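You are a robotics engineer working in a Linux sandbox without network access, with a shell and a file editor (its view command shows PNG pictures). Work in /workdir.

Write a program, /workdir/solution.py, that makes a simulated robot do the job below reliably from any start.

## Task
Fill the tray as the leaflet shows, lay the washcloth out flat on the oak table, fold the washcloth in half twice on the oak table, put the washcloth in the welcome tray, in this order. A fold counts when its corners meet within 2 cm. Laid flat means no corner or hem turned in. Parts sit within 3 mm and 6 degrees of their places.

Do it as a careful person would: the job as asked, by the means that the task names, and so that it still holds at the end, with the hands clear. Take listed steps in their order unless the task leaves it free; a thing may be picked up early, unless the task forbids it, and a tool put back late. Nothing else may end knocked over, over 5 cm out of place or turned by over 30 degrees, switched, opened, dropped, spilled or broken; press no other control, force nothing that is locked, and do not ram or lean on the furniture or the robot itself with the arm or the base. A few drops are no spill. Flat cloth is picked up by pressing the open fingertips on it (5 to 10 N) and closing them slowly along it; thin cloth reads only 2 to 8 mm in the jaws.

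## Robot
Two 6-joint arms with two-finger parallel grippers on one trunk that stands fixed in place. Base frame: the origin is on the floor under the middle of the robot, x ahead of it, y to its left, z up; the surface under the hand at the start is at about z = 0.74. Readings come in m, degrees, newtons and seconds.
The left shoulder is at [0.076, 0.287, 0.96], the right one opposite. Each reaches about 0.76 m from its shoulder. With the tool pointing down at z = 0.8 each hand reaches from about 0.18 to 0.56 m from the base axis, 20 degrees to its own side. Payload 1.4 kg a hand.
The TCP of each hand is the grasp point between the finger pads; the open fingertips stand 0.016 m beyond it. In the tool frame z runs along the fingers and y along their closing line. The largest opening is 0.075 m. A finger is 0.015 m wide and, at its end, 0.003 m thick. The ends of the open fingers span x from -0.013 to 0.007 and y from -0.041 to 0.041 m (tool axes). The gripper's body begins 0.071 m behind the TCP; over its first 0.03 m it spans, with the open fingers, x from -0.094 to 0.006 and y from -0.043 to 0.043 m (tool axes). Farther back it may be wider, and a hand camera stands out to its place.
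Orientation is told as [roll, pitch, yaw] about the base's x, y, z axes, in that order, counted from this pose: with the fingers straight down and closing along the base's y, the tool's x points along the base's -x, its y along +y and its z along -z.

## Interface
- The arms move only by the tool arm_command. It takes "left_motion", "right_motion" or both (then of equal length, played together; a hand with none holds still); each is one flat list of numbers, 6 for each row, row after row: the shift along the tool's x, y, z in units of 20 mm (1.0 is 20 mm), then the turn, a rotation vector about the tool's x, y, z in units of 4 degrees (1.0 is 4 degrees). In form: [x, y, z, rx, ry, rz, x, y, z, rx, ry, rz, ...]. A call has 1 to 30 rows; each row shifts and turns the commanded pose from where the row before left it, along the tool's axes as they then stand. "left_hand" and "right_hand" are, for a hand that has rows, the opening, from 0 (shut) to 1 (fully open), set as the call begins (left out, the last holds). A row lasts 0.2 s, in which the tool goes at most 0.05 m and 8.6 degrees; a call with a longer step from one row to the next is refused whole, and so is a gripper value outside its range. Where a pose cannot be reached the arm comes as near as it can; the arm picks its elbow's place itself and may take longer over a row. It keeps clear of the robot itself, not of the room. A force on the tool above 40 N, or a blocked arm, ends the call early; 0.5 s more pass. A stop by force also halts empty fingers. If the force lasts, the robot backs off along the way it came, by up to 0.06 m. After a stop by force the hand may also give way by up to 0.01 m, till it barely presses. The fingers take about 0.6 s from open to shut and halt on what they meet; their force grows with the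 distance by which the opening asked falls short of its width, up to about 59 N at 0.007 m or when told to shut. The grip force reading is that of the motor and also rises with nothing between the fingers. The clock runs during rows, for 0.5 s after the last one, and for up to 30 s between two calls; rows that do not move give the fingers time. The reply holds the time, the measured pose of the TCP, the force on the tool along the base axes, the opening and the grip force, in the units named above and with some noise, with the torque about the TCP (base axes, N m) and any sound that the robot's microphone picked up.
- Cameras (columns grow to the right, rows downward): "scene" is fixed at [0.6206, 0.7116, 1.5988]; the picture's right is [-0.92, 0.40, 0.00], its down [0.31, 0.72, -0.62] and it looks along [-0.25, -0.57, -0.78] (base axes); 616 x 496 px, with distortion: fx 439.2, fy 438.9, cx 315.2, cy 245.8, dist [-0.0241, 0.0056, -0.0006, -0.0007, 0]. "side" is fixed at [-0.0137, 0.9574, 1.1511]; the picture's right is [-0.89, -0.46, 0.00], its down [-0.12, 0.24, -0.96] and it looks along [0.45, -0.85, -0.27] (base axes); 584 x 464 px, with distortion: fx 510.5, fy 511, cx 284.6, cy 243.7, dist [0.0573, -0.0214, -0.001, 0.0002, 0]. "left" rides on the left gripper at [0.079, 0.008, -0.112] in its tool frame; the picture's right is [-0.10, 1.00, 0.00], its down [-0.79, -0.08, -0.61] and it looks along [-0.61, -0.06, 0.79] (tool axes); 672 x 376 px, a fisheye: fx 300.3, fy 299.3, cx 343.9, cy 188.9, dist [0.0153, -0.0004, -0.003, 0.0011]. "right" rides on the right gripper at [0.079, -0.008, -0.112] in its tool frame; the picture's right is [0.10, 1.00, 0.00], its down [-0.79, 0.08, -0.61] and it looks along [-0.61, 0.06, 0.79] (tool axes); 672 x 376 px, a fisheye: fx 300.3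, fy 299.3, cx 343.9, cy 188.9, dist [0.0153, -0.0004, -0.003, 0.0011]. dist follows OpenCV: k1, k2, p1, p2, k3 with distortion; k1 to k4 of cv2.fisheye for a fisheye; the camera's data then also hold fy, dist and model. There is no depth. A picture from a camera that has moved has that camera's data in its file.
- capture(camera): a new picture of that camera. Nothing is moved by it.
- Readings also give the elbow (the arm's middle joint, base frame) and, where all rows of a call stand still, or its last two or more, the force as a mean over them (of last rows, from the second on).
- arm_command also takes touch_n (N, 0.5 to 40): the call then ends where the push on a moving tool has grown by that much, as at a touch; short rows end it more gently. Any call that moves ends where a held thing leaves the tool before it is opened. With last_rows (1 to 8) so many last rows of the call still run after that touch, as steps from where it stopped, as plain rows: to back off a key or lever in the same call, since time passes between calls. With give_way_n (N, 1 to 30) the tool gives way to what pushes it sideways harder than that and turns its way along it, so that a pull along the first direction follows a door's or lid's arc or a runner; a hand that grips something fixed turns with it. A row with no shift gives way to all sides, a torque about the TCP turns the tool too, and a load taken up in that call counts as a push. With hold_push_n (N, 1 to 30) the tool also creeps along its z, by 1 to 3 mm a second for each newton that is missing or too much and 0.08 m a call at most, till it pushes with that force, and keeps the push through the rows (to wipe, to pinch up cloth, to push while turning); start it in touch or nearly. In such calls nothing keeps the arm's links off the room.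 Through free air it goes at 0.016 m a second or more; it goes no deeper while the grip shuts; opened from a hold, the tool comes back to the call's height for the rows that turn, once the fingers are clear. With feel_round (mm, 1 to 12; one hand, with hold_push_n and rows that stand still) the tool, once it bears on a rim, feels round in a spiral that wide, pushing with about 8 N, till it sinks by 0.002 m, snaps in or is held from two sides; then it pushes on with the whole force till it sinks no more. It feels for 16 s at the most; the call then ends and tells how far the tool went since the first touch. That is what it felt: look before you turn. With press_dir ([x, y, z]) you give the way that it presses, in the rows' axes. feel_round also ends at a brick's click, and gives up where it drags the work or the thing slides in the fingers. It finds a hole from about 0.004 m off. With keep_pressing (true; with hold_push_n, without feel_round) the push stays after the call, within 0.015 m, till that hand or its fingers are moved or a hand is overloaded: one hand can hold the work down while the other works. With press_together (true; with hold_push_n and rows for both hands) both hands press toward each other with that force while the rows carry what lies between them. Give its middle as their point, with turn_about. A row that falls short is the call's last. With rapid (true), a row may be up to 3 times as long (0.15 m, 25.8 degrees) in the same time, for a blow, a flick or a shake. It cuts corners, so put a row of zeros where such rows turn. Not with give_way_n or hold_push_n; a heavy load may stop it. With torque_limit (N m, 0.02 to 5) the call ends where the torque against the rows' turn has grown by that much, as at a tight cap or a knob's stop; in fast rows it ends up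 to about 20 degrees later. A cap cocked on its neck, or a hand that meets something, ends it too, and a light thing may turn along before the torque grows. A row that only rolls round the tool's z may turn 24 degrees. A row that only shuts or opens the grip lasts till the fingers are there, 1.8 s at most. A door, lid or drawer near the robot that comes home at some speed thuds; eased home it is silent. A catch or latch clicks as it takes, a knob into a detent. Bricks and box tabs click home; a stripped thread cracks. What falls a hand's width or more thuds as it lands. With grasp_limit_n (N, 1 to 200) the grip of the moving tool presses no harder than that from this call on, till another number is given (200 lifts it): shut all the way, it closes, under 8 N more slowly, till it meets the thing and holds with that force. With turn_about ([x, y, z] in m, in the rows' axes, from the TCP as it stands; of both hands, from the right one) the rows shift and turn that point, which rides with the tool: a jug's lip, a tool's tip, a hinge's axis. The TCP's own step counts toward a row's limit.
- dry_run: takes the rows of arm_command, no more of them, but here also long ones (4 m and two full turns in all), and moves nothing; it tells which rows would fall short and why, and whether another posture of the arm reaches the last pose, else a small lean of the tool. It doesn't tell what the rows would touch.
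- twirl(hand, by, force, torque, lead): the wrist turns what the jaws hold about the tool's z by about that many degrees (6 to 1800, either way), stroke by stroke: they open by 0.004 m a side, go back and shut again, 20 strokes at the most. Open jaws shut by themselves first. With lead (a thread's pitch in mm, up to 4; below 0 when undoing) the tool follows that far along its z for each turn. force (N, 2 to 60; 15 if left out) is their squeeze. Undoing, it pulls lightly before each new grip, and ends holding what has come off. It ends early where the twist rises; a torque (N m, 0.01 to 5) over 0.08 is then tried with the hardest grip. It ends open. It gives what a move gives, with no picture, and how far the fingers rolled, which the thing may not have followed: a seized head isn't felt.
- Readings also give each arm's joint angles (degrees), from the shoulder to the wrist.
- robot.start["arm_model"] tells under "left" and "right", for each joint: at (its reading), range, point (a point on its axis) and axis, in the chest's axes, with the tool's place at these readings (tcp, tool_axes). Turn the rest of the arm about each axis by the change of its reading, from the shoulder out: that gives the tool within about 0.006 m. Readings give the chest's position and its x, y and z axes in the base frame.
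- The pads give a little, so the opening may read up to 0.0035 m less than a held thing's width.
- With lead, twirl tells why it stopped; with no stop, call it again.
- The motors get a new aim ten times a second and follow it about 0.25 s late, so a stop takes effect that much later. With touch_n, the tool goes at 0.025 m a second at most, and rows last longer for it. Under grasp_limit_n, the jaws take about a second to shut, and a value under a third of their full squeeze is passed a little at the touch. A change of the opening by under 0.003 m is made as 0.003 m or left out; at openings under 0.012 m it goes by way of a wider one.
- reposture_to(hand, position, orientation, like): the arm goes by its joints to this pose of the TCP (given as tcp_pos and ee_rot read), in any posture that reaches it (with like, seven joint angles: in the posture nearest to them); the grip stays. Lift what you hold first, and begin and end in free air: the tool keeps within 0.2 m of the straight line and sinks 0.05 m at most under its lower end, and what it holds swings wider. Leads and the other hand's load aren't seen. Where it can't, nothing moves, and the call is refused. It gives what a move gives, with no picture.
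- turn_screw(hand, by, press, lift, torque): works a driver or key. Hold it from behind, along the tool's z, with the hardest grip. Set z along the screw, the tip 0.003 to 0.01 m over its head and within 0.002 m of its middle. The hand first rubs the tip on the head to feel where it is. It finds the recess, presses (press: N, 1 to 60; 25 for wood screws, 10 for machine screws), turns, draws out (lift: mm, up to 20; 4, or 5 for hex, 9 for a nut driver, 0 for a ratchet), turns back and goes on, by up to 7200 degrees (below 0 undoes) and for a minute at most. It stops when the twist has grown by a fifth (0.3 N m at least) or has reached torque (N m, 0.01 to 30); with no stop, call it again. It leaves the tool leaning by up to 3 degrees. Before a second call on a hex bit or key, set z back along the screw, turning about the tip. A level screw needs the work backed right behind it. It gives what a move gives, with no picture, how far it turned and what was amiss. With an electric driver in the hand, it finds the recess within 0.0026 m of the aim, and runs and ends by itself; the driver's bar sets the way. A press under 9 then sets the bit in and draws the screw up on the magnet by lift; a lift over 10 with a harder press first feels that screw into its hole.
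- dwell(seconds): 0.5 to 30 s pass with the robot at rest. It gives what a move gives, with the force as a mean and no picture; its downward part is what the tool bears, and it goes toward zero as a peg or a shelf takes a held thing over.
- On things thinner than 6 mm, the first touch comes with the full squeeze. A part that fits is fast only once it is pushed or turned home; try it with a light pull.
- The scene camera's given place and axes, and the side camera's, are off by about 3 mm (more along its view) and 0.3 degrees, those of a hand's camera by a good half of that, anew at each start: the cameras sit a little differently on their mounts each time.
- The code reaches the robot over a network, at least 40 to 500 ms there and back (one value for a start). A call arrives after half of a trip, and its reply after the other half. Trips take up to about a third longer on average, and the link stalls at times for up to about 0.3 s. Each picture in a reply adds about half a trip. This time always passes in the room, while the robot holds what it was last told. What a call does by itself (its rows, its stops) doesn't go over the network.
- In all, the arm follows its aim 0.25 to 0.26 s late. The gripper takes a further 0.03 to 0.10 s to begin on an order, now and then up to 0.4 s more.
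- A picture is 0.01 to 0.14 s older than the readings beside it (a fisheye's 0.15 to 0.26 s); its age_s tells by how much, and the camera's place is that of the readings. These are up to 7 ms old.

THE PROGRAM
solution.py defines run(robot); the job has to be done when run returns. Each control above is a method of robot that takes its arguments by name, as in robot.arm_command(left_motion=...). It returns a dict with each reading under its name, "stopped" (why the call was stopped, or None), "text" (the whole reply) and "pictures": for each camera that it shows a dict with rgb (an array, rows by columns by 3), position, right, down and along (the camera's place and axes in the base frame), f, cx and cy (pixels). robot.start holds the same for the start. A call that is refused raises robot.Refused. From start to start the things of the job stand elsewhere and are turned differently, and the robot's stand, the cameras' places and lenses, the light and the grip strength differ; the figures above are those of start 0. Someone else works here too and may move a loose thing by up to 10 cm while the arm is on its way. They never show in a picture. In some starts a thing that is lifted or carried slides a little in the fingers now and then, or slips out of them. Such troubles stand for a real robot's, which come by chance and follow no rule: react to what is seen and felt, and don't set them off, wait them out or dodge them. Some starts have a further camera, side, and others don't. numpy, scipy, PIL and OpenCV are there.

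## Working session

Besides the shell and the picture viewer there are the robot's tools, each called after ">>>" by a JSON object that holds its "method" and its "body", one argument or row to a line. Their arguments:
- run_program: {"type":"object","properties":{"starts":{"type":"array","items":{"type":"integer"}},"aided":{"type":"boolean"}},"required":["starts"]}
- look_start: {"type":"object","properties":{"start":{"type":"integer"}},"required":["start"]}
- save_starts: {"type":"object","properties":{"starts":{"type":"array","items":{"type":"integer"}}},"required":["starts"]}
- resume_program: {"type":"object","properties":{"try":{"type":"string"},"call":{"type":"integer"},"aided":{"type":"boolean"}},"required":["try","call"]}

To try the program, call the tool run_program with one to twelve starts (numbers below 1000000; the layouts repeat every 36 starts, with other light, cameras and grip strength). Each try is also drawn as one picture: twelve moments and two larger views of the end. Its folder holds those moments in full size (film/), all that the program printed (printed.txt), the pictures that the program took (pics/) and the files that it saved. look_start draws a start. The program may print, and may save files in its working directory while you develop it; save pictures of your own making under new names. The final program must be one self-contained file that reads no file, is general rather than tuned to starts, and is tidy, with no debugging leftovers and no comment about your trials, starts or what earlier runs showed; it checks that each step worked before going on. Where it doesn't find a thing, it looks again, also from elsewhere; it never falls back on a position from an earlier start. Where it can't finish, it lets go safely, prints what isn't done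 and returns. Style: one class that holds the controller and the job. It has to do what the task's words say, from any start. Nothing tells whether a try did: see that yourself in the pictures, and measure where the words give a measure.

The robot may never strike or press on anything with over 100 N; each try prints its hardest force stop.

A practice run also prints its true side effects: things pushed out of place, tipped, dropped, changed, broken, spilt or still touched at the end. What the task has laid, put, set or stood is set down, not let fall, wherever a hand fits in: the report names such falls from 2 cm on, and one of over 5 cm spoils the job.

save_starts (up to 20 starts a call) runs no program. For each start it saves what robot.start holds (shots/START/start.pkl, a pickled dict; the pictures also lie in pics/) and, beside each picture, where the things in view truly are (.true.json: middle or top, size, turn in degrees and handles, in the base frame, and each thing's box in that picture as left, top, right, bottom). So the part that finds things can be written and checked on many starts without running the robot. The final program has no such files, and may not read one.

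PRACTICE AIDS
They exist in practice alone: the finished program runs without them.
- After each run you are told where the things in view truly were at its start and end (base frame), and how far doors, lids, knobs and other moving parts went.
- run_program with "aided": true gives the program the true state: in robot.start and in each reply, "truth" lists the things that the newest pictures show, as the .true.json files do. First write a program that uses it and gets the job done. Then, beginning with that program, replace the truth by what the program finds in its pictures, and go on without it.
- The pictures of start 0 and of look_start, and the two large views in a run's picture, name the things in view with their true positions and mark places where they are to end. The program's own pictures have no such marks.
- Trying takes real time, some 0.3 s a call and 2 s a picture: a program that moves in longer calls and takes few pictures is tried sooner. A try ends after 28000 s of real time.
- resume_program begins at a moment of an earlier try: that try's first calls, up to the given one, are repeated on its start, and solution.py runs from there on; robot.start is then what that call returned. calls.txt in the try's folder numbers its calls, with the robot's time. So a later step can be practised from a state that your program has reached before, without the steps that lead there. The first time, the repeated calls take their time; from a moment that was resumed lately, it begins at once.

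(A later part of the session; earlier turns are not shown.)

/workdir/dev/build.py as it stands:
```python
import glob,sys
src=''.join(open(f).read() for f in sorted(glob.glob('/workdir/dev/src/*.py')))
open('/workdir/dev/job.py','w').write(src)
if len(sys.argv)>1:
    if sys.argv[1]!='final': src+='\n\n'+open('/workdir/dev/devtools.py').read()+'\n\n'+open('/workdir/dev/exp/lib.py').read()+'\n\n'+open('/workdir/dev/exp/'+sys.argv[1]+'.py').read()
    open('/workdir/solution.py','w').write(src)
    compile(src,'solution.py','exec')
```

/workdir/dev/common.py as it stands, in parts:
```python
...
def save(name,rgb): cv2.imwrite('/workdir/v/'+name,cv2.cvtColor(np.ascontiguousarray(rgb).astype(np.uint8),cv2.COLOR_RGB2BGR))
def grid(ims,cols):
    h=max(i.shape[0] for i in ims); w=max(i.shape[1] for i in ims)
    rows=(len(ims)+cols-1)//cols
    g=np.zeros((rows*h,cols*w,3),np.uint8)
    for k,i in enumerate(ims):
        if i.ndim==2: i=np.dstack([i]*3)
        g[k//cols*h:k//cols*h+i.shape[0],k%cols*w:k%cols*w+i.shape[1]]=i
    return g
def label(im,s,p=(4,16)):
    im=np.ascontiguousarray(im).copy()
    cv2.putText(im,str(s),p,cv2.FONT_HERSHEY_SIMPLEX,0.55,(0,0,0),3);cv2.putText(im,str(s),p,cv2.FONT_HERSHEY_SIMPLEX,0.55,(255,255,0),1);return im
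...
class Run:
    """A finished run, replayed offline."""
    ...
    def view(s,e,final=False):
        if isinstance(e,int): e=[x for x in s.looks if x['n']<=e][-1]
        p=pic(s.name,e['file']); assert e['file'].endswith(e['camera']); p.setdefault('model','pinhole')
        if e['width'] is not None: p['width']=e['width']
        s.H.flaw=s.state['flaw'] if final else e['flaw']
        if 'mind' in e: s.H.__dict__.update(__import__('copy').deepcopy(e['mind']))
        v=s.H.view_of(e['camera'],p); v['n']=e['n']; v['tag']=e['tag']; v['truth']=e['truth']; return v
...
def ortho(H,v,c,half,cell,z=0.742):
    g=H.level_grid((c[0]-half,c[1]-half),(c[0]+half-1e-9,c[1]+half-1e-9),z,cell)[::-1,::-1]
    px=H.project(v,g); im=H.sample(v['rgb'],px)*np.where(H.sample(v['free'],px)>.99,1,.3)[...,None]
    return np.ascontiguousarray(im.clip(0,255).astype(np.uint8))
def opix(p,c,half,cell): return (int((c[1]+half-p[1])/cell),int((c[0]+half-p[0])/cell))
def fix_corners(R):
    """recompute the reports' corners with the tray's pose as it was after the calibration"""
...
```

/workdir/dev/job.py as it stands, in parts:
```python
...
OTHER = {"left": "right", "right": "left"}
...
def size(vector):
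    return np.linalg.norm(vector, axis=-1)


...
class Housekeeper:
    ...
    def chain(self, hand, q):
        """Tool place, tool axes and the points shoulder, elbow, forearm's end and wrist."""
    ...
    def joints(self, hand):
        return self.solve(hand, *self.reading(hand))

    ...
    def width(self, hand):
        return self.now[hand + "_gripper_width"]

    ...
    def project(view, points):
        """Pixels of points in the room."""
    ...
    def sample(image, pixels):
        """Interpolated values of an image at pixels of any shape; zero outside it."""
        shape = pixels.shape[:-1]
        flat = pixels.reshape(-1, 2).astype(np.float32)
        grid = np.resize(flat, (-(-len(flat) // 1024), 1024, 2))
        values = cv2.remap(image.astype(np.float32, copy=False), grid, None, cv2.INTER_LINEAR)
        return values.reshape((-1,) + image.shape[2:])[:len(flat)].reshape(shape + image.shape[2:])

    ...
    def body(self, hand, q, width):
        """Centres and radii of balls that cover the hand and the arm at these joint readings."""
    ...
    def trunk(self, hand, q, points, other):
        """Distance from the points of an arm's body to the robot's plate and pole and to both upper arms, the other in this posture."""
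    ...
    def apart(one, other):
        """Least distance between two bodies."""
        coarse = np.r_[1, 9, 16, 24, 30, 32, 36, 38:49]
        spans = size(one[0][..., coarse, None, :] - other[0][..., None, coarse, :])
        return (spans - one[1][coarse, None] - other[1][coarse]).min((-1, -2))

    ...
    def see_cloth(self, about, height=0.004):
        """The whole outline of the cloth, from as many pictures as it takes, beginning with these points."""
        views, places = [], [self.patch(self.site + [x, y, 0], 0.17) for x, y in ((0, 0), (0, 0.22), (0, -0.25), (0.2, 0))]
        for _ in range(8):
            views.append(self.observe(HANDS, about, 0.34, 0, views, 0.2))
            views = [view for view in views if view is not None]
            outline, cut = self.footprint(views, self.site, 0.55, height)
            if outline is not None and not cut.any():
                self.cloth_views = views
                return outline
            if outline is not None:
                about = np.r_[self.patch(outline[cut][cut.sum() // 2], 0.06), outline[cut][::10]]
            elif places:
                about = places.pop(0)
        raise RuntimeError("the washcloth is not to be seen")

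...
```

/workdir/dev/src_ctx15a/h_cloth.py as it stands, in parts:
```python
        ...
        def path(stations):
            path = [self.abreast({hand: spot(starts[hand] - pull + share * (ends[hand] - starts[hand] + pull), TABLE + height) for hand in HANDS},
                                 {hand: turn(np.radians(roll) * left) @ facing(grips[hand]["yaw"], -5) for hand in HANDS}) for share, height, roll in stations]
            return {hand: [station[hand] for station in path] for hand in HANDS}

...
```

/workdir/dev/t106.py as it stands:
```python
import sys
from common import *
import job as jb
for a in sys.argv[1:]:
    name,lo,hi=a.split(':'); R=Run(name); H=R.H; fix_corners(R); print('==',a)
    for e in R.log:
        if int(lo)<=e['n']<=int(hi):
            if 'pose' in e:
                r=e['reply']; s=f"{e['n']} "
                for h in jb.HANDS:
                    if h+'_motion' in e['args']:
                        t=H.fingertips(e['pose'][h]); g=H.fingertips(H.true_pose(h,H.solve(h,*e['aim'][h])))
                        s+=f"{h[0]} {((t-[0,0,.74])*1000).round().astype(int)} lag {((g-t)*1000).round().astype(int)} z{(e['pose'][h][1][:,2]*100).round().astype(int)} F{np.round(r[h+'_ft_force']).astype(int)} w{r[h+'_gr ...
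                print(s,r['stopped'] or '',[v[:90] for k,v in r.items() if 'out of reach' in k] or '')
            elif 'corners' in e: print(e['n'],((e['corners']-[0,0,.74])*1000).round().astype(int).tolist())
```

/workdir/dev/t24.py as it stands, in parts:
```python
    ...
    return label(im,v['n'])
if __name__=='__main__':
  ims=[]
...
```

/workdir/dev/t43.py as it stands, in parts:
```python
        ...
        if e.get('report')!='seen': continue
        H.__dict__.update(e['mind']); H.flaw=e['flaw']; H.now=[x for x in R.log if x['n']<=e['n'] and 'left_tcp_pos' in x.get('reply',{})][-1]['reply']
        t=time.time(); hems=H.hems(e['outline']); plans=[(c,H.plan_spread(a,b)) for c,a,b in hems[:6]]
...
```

```bash
cd /workdir/dev; cat > seq.py <<'E'
"""seq.py RUN [lo hi]: the cloth as seen in each round, with true corners and the pinches that followed"""
import sys,re
from common import *
import job as jb
def tiles(name,lo=0,hi=9999,what=('seen',),half=.25,cell=.0017):
    R=Run(name); fix_corners(R); H=R.H; out=[]
    notes=open(f'/workdir/runs/{R.name}/notes.txt').read().splitlines()
    for e in R.log:
        if e.get('report') in what and lo<=e['n']<=hi and 'outline' in e:
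            c=(e['outline'].min(0)+e['outline'].max(0))/2
            vs=[R.view(n) for n in e['cloth_views']]
            ims=[ortho(H,v,c,half,cell,.746) for v in vs]
            im=np.max(ims[:1],0) if len(ims)==1 else ims[int(np.argmax([(H.sample(v['free'],H.project(v,e['outline']))>.9).mean() for v in vs]))]
            im=np.ascontiguousarray(im)
            for k,p in enumerate(e['corners']): cv2.circle(im,opix(p,c,half,cell),5,(255,0,0),1); cv2.putText(im,'%d'%k,opix(p,c,half,cell),0,.45,(255,0,0),1)
            act=''
            for l in notes:
                if l.startswith('[%d '%e['n']):
                    w=l.split('] ',1)[1]; nums=[float(x) for x in re.findall(r'-?\d+\.?\d*',w)]
                    if w.startswith('spread'):
                        act='spread %d'%nums[0]
                        for p in (nums[1:3],nums[5:7]): cv2.circle(im,opix(np.array(p)/1000,c,half,cell),9,(0,255,0),2)
                    if w.startswith('tumble'): act='tumble'; cv2.circle(im,opix(nums,c,half,cell),9,(0,0,255),2)
                    if w.startswith('nudge'): act='nudge'
            nxt=[l.split('] ',1)[1][8:] for l in notes if 'pinched [' in l and int(l[1:].split()[0])>e['n']][:1]
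            out.append(label(im,'%s %d %s %s'%(R.name[-2:],e['n'],act,nxt[0] if nxt and act else '')))
    return out
if __name__=='__main__':
    a=sys.argv
    save('a.png',grid(tiles(a[1],*map(int,a[2:4])),5))
E
python3 seq.py 060_start21
```

```text
(no output)
```

View /workdir/v/a.png

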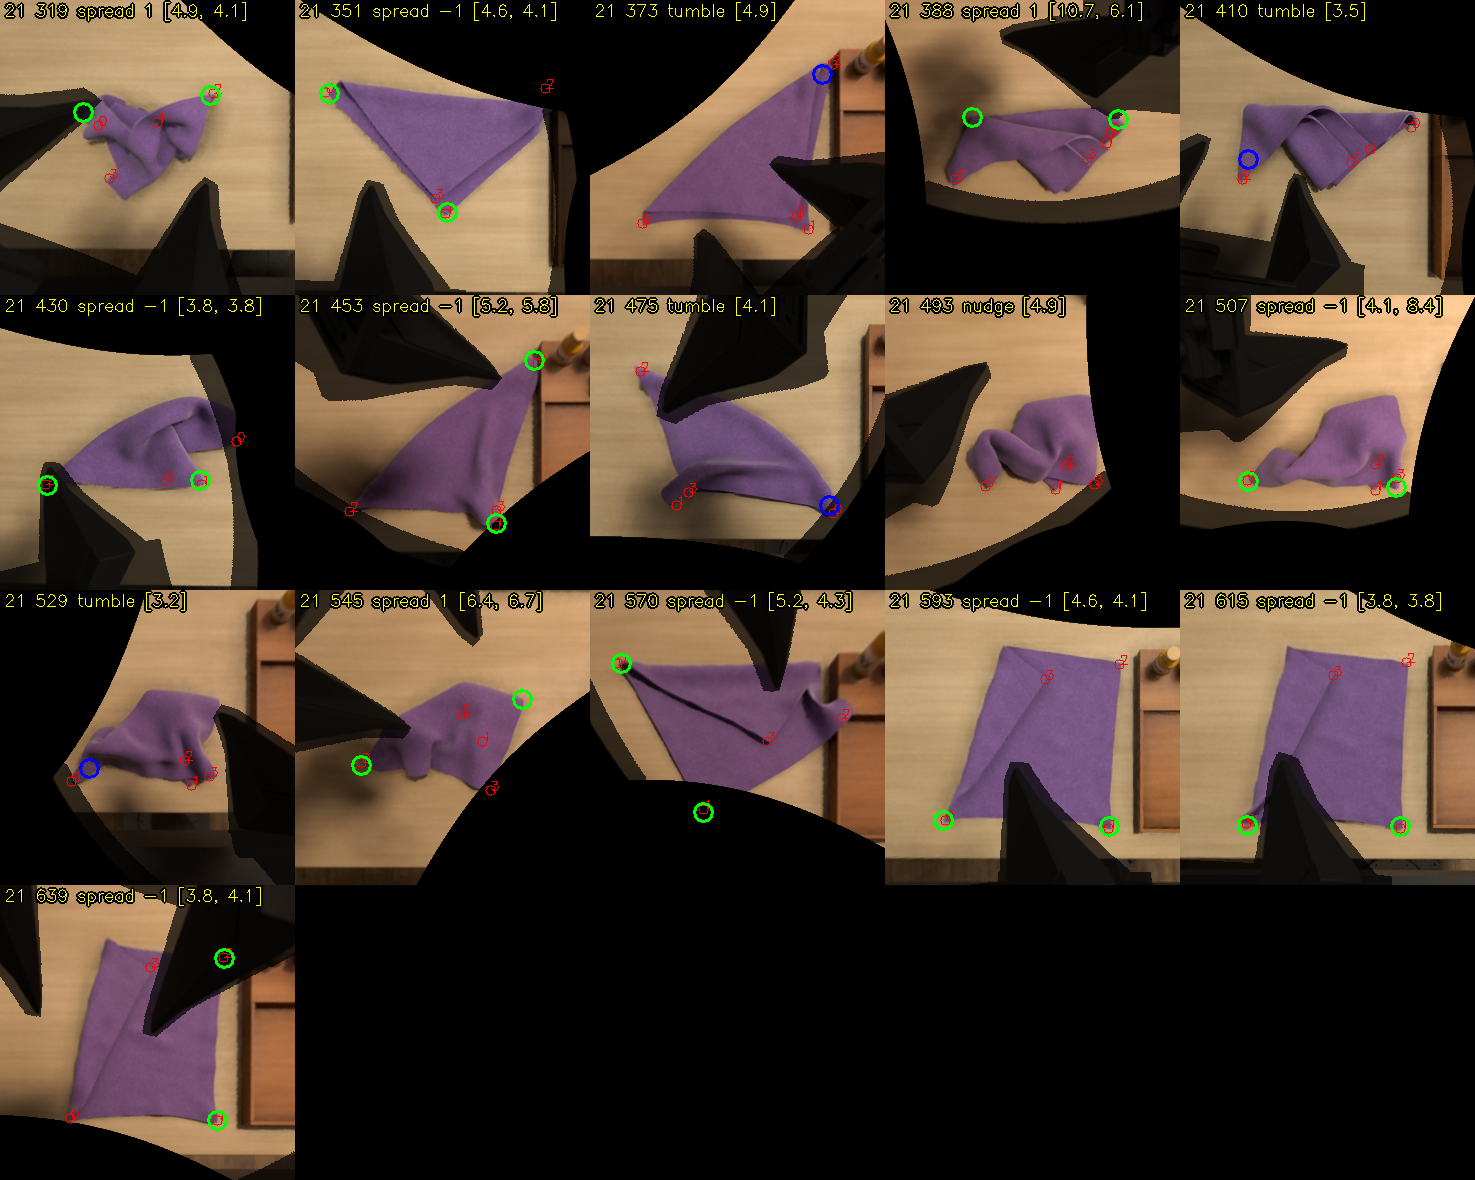

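```bash
cd /workdir/dev; cat > acts.py <<'E'
import sys,glob,re,os
for d in sorted(sum([glob.glob(f'/workdir/runs/{a}_*') for a in sys.argv[1].split(',')],[])):
    if not os.path.exists(d+'/notes.txt'): continue
    out=[]; on=False
    for l in open(d+'/notes.txt'):
        w=l.split('] ',1)[-1].split()
        if not w: continue
        if w[0]=='seen': on=True; out.append('%d'%(100*float(w[w.index('area')+1])))
        elif w[0] in('spread',): out.append('S' if w[1]=='-1' else 'R')
        elif w[0] in('tumble','nudge','smooth','uncover'): out.append({'tumble':'T','nudge':'N','smooth':'m','uncover':'U'}[w[0]])
        elif w[0] in('fold1','fold2'): out.append('|F%s>%s'%(w[0][-1],w[w.index('open')-1]))
        elif w[0]=='TROUBLE' and on: out.append('!')
    print(os.path.basename(d).replace('_start',' '),' '.join(out))
E
python3 acts.py 049,059,060
```

```text
049 0 36 N 43 S 89 m 93 m 98 ! |F1>0 95 S ! 95 m 97 ! |F1>0 96 S 90 m 95 m 98 ! |F1>0 97 S ! 91 m 96 |F1>1 |F2>2
049 1 30 R 41 S 63 R 92 m 96 |F1>1 |F2>2
049 11 26 S 59 S 65 S 66 T 29 N 31 S 48 R 54 S 53 T 29 S 38 R 46 S 83 S 92 m 97 |F1>1 |F2>2
049 12 33 S 94 m 99 |F1>1 |F2>2
049 13 U 34 S 56 R 94 m 97 |F1>1 |F2>2
049 14 22 N 25 R 44 N 45 S 46 T 33 S 66 R 93 m 98 |F1>1 |F2>2
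049 15 32 S 92 m 98 |F1>1 |F2>2
049 16 24 S 79 R ! 59 T 30 S 49 R 71 S 71 R 90 m 96 |F1>1 |F2>2
049 2 32 S 94 ! 97 |F1>1 |F2>2 !
049 7 22 N 29 S 66 R 91 m 94 |F1>1 |F2>2
049 8 
049 9 22 N ! 24 S 91 m 96 |F1>1 |F2>2
059 0 36 S 90 m 97 |F1>1 |F2>2 25 T ! 25 T ! 25 T ! 25 T ! 25 T ! 25 T ! 28 T 41 R 73 S 88 m 97 |F1>1 |F2>2
059 16 22 S 76 R 94 m 98 |F1>1 |F2>2 25 T ! 25 S 20 T 40 R 95 m 97 |F1>1 |F2>2
060 17 38 N 48 S 95 m 99 S 94 m 96 |F1>1 |F2>2
060 18 
060 19 24 S 78 S 86 S 93 m 97 |F1>1 |F2>2
060 21 U 24 R 48 S 50 T 28 R 27 T 34 S 47 S 44 T 27 N 28 S 28 T 34 R 66 S 76 S 74 S 73 S
060 22 22 S 92 m 97 S 91 m 98 |F1>1 |F2>2
060 23 30 S 92 S 89 m 96 |F1>1 ! |F2>1 ! |F2>1 ! |F2>1 48 T ! 48 S 48 T ! 48 T ! 49 T ! 23 T 32 S 36 T ! 37 T ! 36 T 26 S 51 R 88 m 93 m 94 S 92 m
060 24 24 S 72 R 78 S 72 S 70 S 68 T 29 S 79 S 94 |F1>1 |F2>2
060 25 U 35 N 35 S 91 m 96 ! |F1>0 97 S 94 m 98 ! |F1>0 98 ! |F1>0 98 ! |F1>0 97 |F1>1 |F2>2
060 26 23 S 77 R 90 m 95 |F1>1 |F2>2
060 29 30 N 38 S 71 R 78 S 79 S 90 m 97 |F1>1 |F2>2
060 31 24 S 78 R 90 m 96 |F1>1 |F2>2
060 33 22 R 53 S 88 m 92 m 94 S 90 m 96 |F1>1 |F2>2
```

```bash
cd /workdir/dev; python3 - <<'E'
from seq import *
T=[]
for n in ('060_start24','060_start29','060_start19','049_start11'):
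    T+=[t for t in tiles(n,cell=.002)]
print(len(T))
save('a.png',grid(T[:36],6))
E
```

```text
36
```

View /workdir/v/a.png

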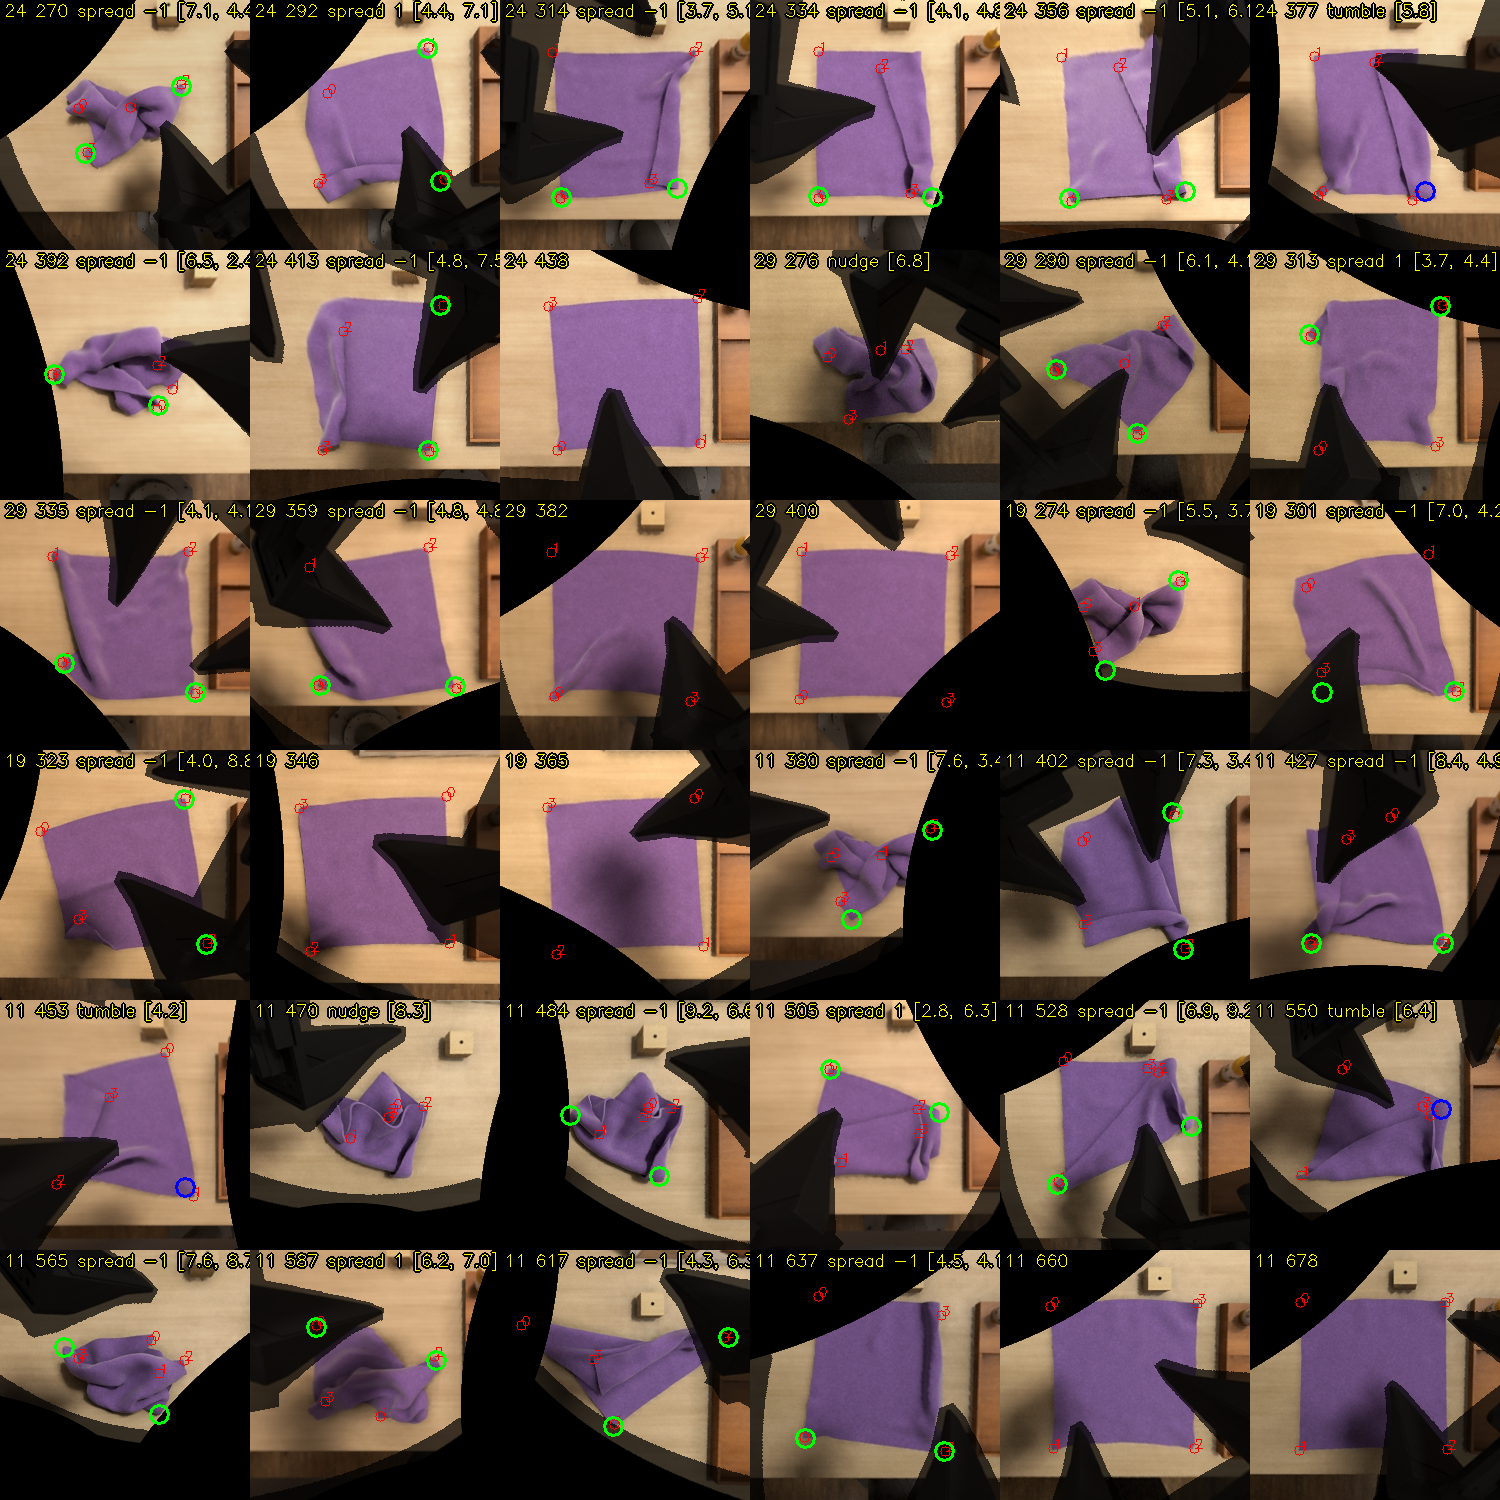

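```bash
cd /workdir/dev; cat t100.py; python3 t100.py 060 2>&1 | tail -20; grep -E "pinched \[|TROUBLE|press more" /workdir/runs/060_start25/notes.txt | tail -22 | cut -c1-120
```

```text
import sys
from common import *
import job as jb
print('run n | tip-FR x y z (pressed) | NR-FR x y | Fz pressed | yaw pitch roll | shut tip dy | w | FL slide, FR dz')
for d in sorted(sum([glob.glob(f'/workdir/runs/{a}_*') for a in sys.argv[1].split(',')],[])):
    if not os.path.exists(d+'/log.pkl'): continue
    R=Run(os.path.basename(d)); H=R.H; L=R.log; fix_corners(R)
    reps=[e for e in L if 'report' in e and e['report']!='short']
    def at(n,h='left'):
        e=[e for e in L if e['n']<n and 'pose' in e][-1]; p,Rr=e['pose'][h]; return p+.016*Rr[:,2],Rr,e['reply'][h+'_gripper_width'],e['reply'][h+'_ft_force']
    for k,e in enumerate(reps):
        if e['tag']=='fold2' and e['report']=='pinched':
            F=reps[k-1]['corners']; o=np.argsort(F[:,1]); o=np.r_[o[:2][np.argsort(F[o[:2],2])],o[2:][np.argsort(F[o[2:],2])]]
            F=F[o]; le=jb.unit(jb.spot(F[2]-F[0],0)); M=np.array([np.cross(le,jb.UP),le,jb.UP])*1000
            P=e['corners'][o]
            t00,R0,_,f=at(e['n']-2); t0=at(e['n']-1)[0]; w=at(e['n'])[2]
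            y=R0[:,1]*np.sign(R0[1,1])
            print(f"{R.name:>12} {e['n']:4d} |",'%4.0f %3.0f %3.0f'%tuple(M@(t00-F[0])),'| %3.0f %3.0f'%tuple((M@(F[1]-F[0]))[:2]),'| %4.1f'%f[2],'| %4.0f %4.0f %4.1f'%(jb.heading(y)-jb.heading(le),np.degrees(np.arcsin(R0[0,2])),np.degrees(np.arcsin(y[2]))),'| %3.0f'%(M@(t0-t00))[1],'| %4.1f'%(w*1000),'| %3.0f %3.0f'%((M@(P[2]-F[2]))[1],(M@(P[0]-F[0]))[2]))
run n | tip-FR x y z (pressed) | NR-FR x y | Fz pressed | yaw pitch roll | shut tip dy | w | FL slide, FR dz
 060_start17  408 |  -26  21  -0 |  16   4 |  8.5 |    3   15  0.2 |   5 |  6.0 |  -8  11
 060_start19  399 |  -42  20  -3 |  -2   6 |  7.0 |   -1   15  0.4 |   8 |  6.2 |  -4   7
 060_start22  385 |  -40  20   2 |   3   9 |  9.1 |   -2   25  0.1 |   7 |  5.2 |  -7   6
 060_start24  472 |  -44  21  -1 |  -1   8 | 10.3 |   -0   15  0.3 |   9 |  7.8 |  -4   3
 060_start25  544 |  -42  21   3 |   4  10 | 10.0 |   -1   30  0.2 |   7 |  8.4 |  -9   8
 060_start26  375 |  -47  20  -0 |  -5   6 |  7.2 |   -1   20  0.1 |   8 |  7.8 |  -6  14
 060_start29  433 |  -32  14   4 |  10   8 |  7.9 |    2   25 -0.3 |   9 |  6.5 |  -7   6
 060_start31  394 |  -38  22   4 |   5   5 |  9.3 |   -0   30  0.1 |   7 |  5.8 |  -8  12
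 060_start33  400 |  -38  20   4 |   2   8 |  9.0 |    0   15 -0.0 |   7 |  6.6 |  -4   2
[333 t=570] pinched [7.1]
[349 t=610] pinched [4.9, 4.3]
[386 t=700] TROUBLE the right arm was stopped on its way
[411 t=755] pinched [3.9, 5.6]
[447 t=842] TROUBLE the hands cannot get down to the washcloth
[466 t=876] TROUBLE the right arm was stopped on its way
[487 t=915] TROUBLE the hands cannot get down to the washcloth
[517 t=980] pinched [4.9, 4.9]
[543 t=1033] pinched [8.4]
[572 t=1100] pinched [13.1]
```

```bash
cd /workdir/dev; cat > stops.py <<'E'
import sys
from common import *
import job as jb
for d in sorted(sum([glob.glob(f'/workdir/runs/{a}_*') for a in sys.argv[1].split(',')],[])):
    if not os.path.exists(d+'/log.pkl'): continue
    R=Run(os.path.basename(d)); H=R.H
    for e in R.log:
        r=e.get('reply') or {}
        if e.get('error'): print(R.name,e['n'],'ERR',e['error'][:150])
        if e['kind']!='arm_command' or not r: continue
        H.now=r; why=r['stopped'] or next((k[:5]+v for k,v in r.items() if 'out of reach' in k),None)
        if why and 'as was asked' not in why and 'it sank' not in why:
            B=[H.body(h,H.joints(h),H.width(h)) for h in jb.HANDS]
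            print(R.name[4:],e['n'],e.get('tag'),why[:125],'| apart %.0f'%(H.apart(*B)*1000),*[np.round(r[h+'_tcp_pos'],2) for h in jb.HANDS])
            if 'body' in why:
                h='left' if why[0]=='l' else 'right'; q=H.joints(h); P,rad=H.body(h,q,H.width(h)); t=H.trunk(h,q,P,H.joints(jb.OTHER[h]))-jb.GUARD-rad
                print('      trunk %.0f at'%(t.min()*1000),t.argmin(),P[t.argmin()],'q',np.degrees(q).round(),'rot',r[h+'_ee_rot'])
E
python3 stops.py 060; python3 t106.py 060_start23:385:391 | cut -c1-200
```

```text
start18 48 lay flower stopped in row 11 (right hand): the held thing left the tool; the commanded pose is now the measured one | apart 466 [0.25 0.5  1.02] [ 0.33 -0.21  0.88]
start19 280 flatten stopped in row 3 (right hand): the force on the tool passed its limit at 40 N (the readings are from after the stop); the com | apart 66 [0.29 0.21 0.76] [0.44 0.1  0.77]
start23 449 flatten stopped in row 4 (left hand): the held thing left the tool; the commanded pose is now the measured one | apart 503 [0.49 0.12 0.78] [ 0.25 -0.5   1.02]
start23 510 flatten stopped in row 4 (left hand): the held thing left the tool; the commanded pose is now the measured one | apart 494 [0.39 0.15 0.78] [ 0.25 -0.5   1.02]
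start23 528 flatten stopped in row 21 (left hand): the held thing left the tool; the commanded pose is now the measured one | apart 285 [ 0.41 -0.05  1.16] [ 0.25 -0.5   1.02]
start25 372 flatten left row 1 (row 1: the arm can't take that pose from this posture; short by 0.0 m and 3.0 degrees) | apart 108 [0.26 0.15 0.76] [ 0.24 -0.12  0.76]
start25 386 fold1 rightrow 2 (row 2: the arm would meet the other arm; short by 0.022 m and 6.0 degrees) | apart 70 [0.25 0.16 0.87] [ 0.31 -0.1   0.94]
start25 447 fold1 rightrow 1 (row 1: the arm would meet the other arm; short by 0.012 m and 0.0 degrees) | apart 74 [0.25 0.16 0.85] [ 0.25 -0.1   0.87]
start25 466 fold1 rightrow 19 (row 19: the arm would meet the other arm; short by 0.006 m and 2.0 degrees) | apart 75 [0.25 0.16 0.87] [ 0.25 -0.1   0.88]
start25 487 fold1 left row 3 (row 3: the arm would meet the other arm; short by 0.018 m and 0.0 degrees) | apart 70 [0.25 0.16 0.83] [ 0.25 -0.09  0.82]
start25 491 fold1 rightrow 2 (row 2: the arm would meet the other arm; short by 0.003 m and 0.0 degrees) | apart 70 [0.25 0.16 0.88] [ 0.25 -0.09  0.86]
== 060_start23:385:391
385 l [ 426 -102  117] lag [-2  0 -2] z[ 50  -2 -87] F[-4  6  0] w42.0 |   
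387 l [ 469 -108   18] lag [ 1  2 -3] z[ 50  -1 -87] F[-4  5  1] w42.0 |   
388 l [ 469 -108    7] lag [-24  28 -46] z[ 50  -3 -87] F[ 0 -1 10] w42.0 |   
389 l [ 473 -101    7] lag [-27  21 -46] z[ 50   0 -86] F[1 0 9] w5.8 |   
390 l [ 474 -104   16] lag [-4 -2  3] z[ 51  -1 -86] F[ 2 -1  0] w2.5 |   
391 r [ 252 -498  265] lag [ 3 -1 -2] z[ 16 -12 -98] F[ 0  1 -1] w59.7 |   
```

```bash
cd /workdir/dev; cat > t110.py <<'E'
import sys
from common import *
import job as jb
def body(H,h,true):
    q=H.joints(h)
    if true: return H.body(h,q,H.width(h))
    tp=H.true_pose; H.true_pose=lambda hand,q:H.chain(hand,q)[:2]
    b=H.body(h,q,H.width(h)); del H.true_pose; return b
ok=[];
for d in sorted(sum([glob.glob(f'/workdir/runs/{a}_*') for a in sys.argv[1].split(',')],[])):
    if not os.path.exists(d+'/log.pkl'): continue
    R=Run(os.path.basename(d)); H=R.H; low=(1,1,0)
    for e in R.log:
        r=e.get('reply') or {}
        if e['kind']!='arm_command' or not r: continue
        H.now=r; why=next((k[:5]+v for k,v in r.items() if 'out of reach' in k),None)
        if jb.size(np.subtract(r['left_tcp_pos'],r['right_tcp_pos']))>.4: continue
        a=[H.apart(*[body(H,h,t) for h in jb.HANDS])*1000 for t in (1,0)]
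        B=[body(H,h,0) for h in jb.HANDS]; S=jb.size(B[0][0][:,None]-B[1][0])-B[0][1][:,None]-B[1][1]; i,j=np.unravel_index(S.argmin(),S.shape)
        if why and 'other arm' in why: print(R.name,e['n'],e.get('tag'),'true %.0f read %.0f'%tuple(a),i,j,why.split('short by')[1])
        elif not why: ok.append((a[1],a[0],i,j,R.name,e['n'],e.get('tag')))
ok.sort()
for o in ok[:25]: print('ok read %.0f true %.0f'%o[:2],*o[2:])
print(np.percentile([o[0] for o in ok if o[-1]=='fold1'],[0,5,10,25,50]))
E
python3 t110.py 049,060
```

```text
049_start2 287 flatten true 51 read 46 30 30  0.009 m and 0.0 degrees)
060_start25 386 fold1 true 70 read 66 32 32  0.022 m and 6.0 degrees)
060_start25 447 fold1 true 74 read 70 32 30  0.012 m and 0.0 degrees)
060_start25 466 fold1 true 75 read 71 32 31  0.006 m and 2.0 degrees)
060_start25 487 fold1 true 70 read 63 32 30  0.018 m and 0.0 degrees)
060_start25 491 fold1 true 70 read 63 32 30  0.003 m and 0.0 degrees)
ok read 28 true 36 43 31 049_start16 413 flatten
ok read 28 true 33 43 31 049_start16 410 flatten
ok read 33 true 53 30 45 049_start8 226 seat flower
ok read 33 true 53 30 45 049_start8 228 seat flower
ok read 33 true 53 30 45 049_start8 227 seat flower
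ok read 33 true 53 30 45 049_start8 229 seat flower
ok read 34 true 33 30 32 049_start11 624 flatten
ok read 35 true 34 30 32 049_start11 625 flatten
ok read 35 true 40 16 32 060_start17 222 seat flower
ok read 35 true 40 16 32 060_start17 221 seat flower
ok read 35 true 40 16 32 060_start17 220 seat flower
ok read 36 true 40 16 14 060_start17 223 seat flower
ok read 38 true 49 17 32 060_start25 209 seat flower
ok read 38 true 50 16 14 060_start25 212 seat flower
ok read 39 true 50 17 32 060_start25 211 seat flower
ok read 39 true 50 17 32 060_start25 210 seat flower
ok read 39 true 40 32 32 049_start11 572 flatten
ok read 40 true 37 43 30 049_start12 299 flatten
ok read 40 true 41 32 32 049_start11 573 flatten
ok read 41 true 38 43 31 049_start12 300 flatten
ok read 41 true 48 18 32 060_start33 195 seat flower
ok read 41 true 50 43 26 060_start26 302 flatten
ok read 42 true 63 30 45 049_start8 224 seat flower
ok read 42 true 49 18 32 060_start33 192 seat flower
ok read 42 true 49 18 32 060_start33 194 seat flower
[56.895 61.501 66.261 76.104 89.562]
```

```bash
cd /workdir/dev; cat go.sh; ls exp; cat exp/rel.py | head -30
```

```text
#!/bin/bash
# go.sh EXP RUN CALL "python assignments"
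cd /workdir/dev; python3 build.py $1; printf '\nRESUME = ("%s", %s)\n%s\n' "$2" "$3" "$4" >> /workdir/solution.py
all.py
anchor.py
blk.py
c1.py
c2.py
c3.py
cloth.py
f1.py
f2.py
flw.py
i1.py
lib.py
look1.py
p1.py
p2.py
parts.py
probe.py
refold.py
rel.py
rep.py
s1.py
v1.py
v2.py
v3.py
v4.py
v5.py
v6.py
v7.py
v8.py
import os
def experiment(H):
    path = "/workdir/dev/variant.txt"
    todo = open(path).read().split()
    open(path, "w").write(" ".join(todo[1:]))
    rise, opening, shift, sx, sz = (float(x) / 1000 for x in todo[0].split(",")[2:])
    ahead = np.array([1.0, 0, 0])
    C = H.corners(); o = np.argsort(C[:, 0]); o = np.r_[o[:2][np.argsort(-C[o[:2], 1])], o[2:][np.argsort(-C[o[2:], 1])]]
    tips = np.array([H.fingertips(H.pose(h)) for h in HANDS])
    def show(what):
        C = H.corners()[o]
        print(what, ((C[:2] - tips) * 1000).round().astype(int).tolist(), end=" ")
    print(todo[0], end=" ")
    if rise:
        H.glide({h: [(H.goal(h)[0] + rise * UP, None)] for h in HANDS}, 0.01, stray=0.06)
    if shift:
        H.glide({h: [(H.goal(h)[0] + shift * ahead, None)] for h in HANDS}, shift / 1.9, grip=opening, stray=0.06)
    else:
        H.hold_still(HANDS, 1, opening)
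    show("open")
    H.let_go(HANDS, opening, sx * ahead + sz * UP)
    show("end")
    H.dump = lambda: None
_todo = open("/workdir/dev/variant.txt").read().split()[0].split(",")
RESUME = ("051_start" + _todo[0], int(_todo[1]))
```

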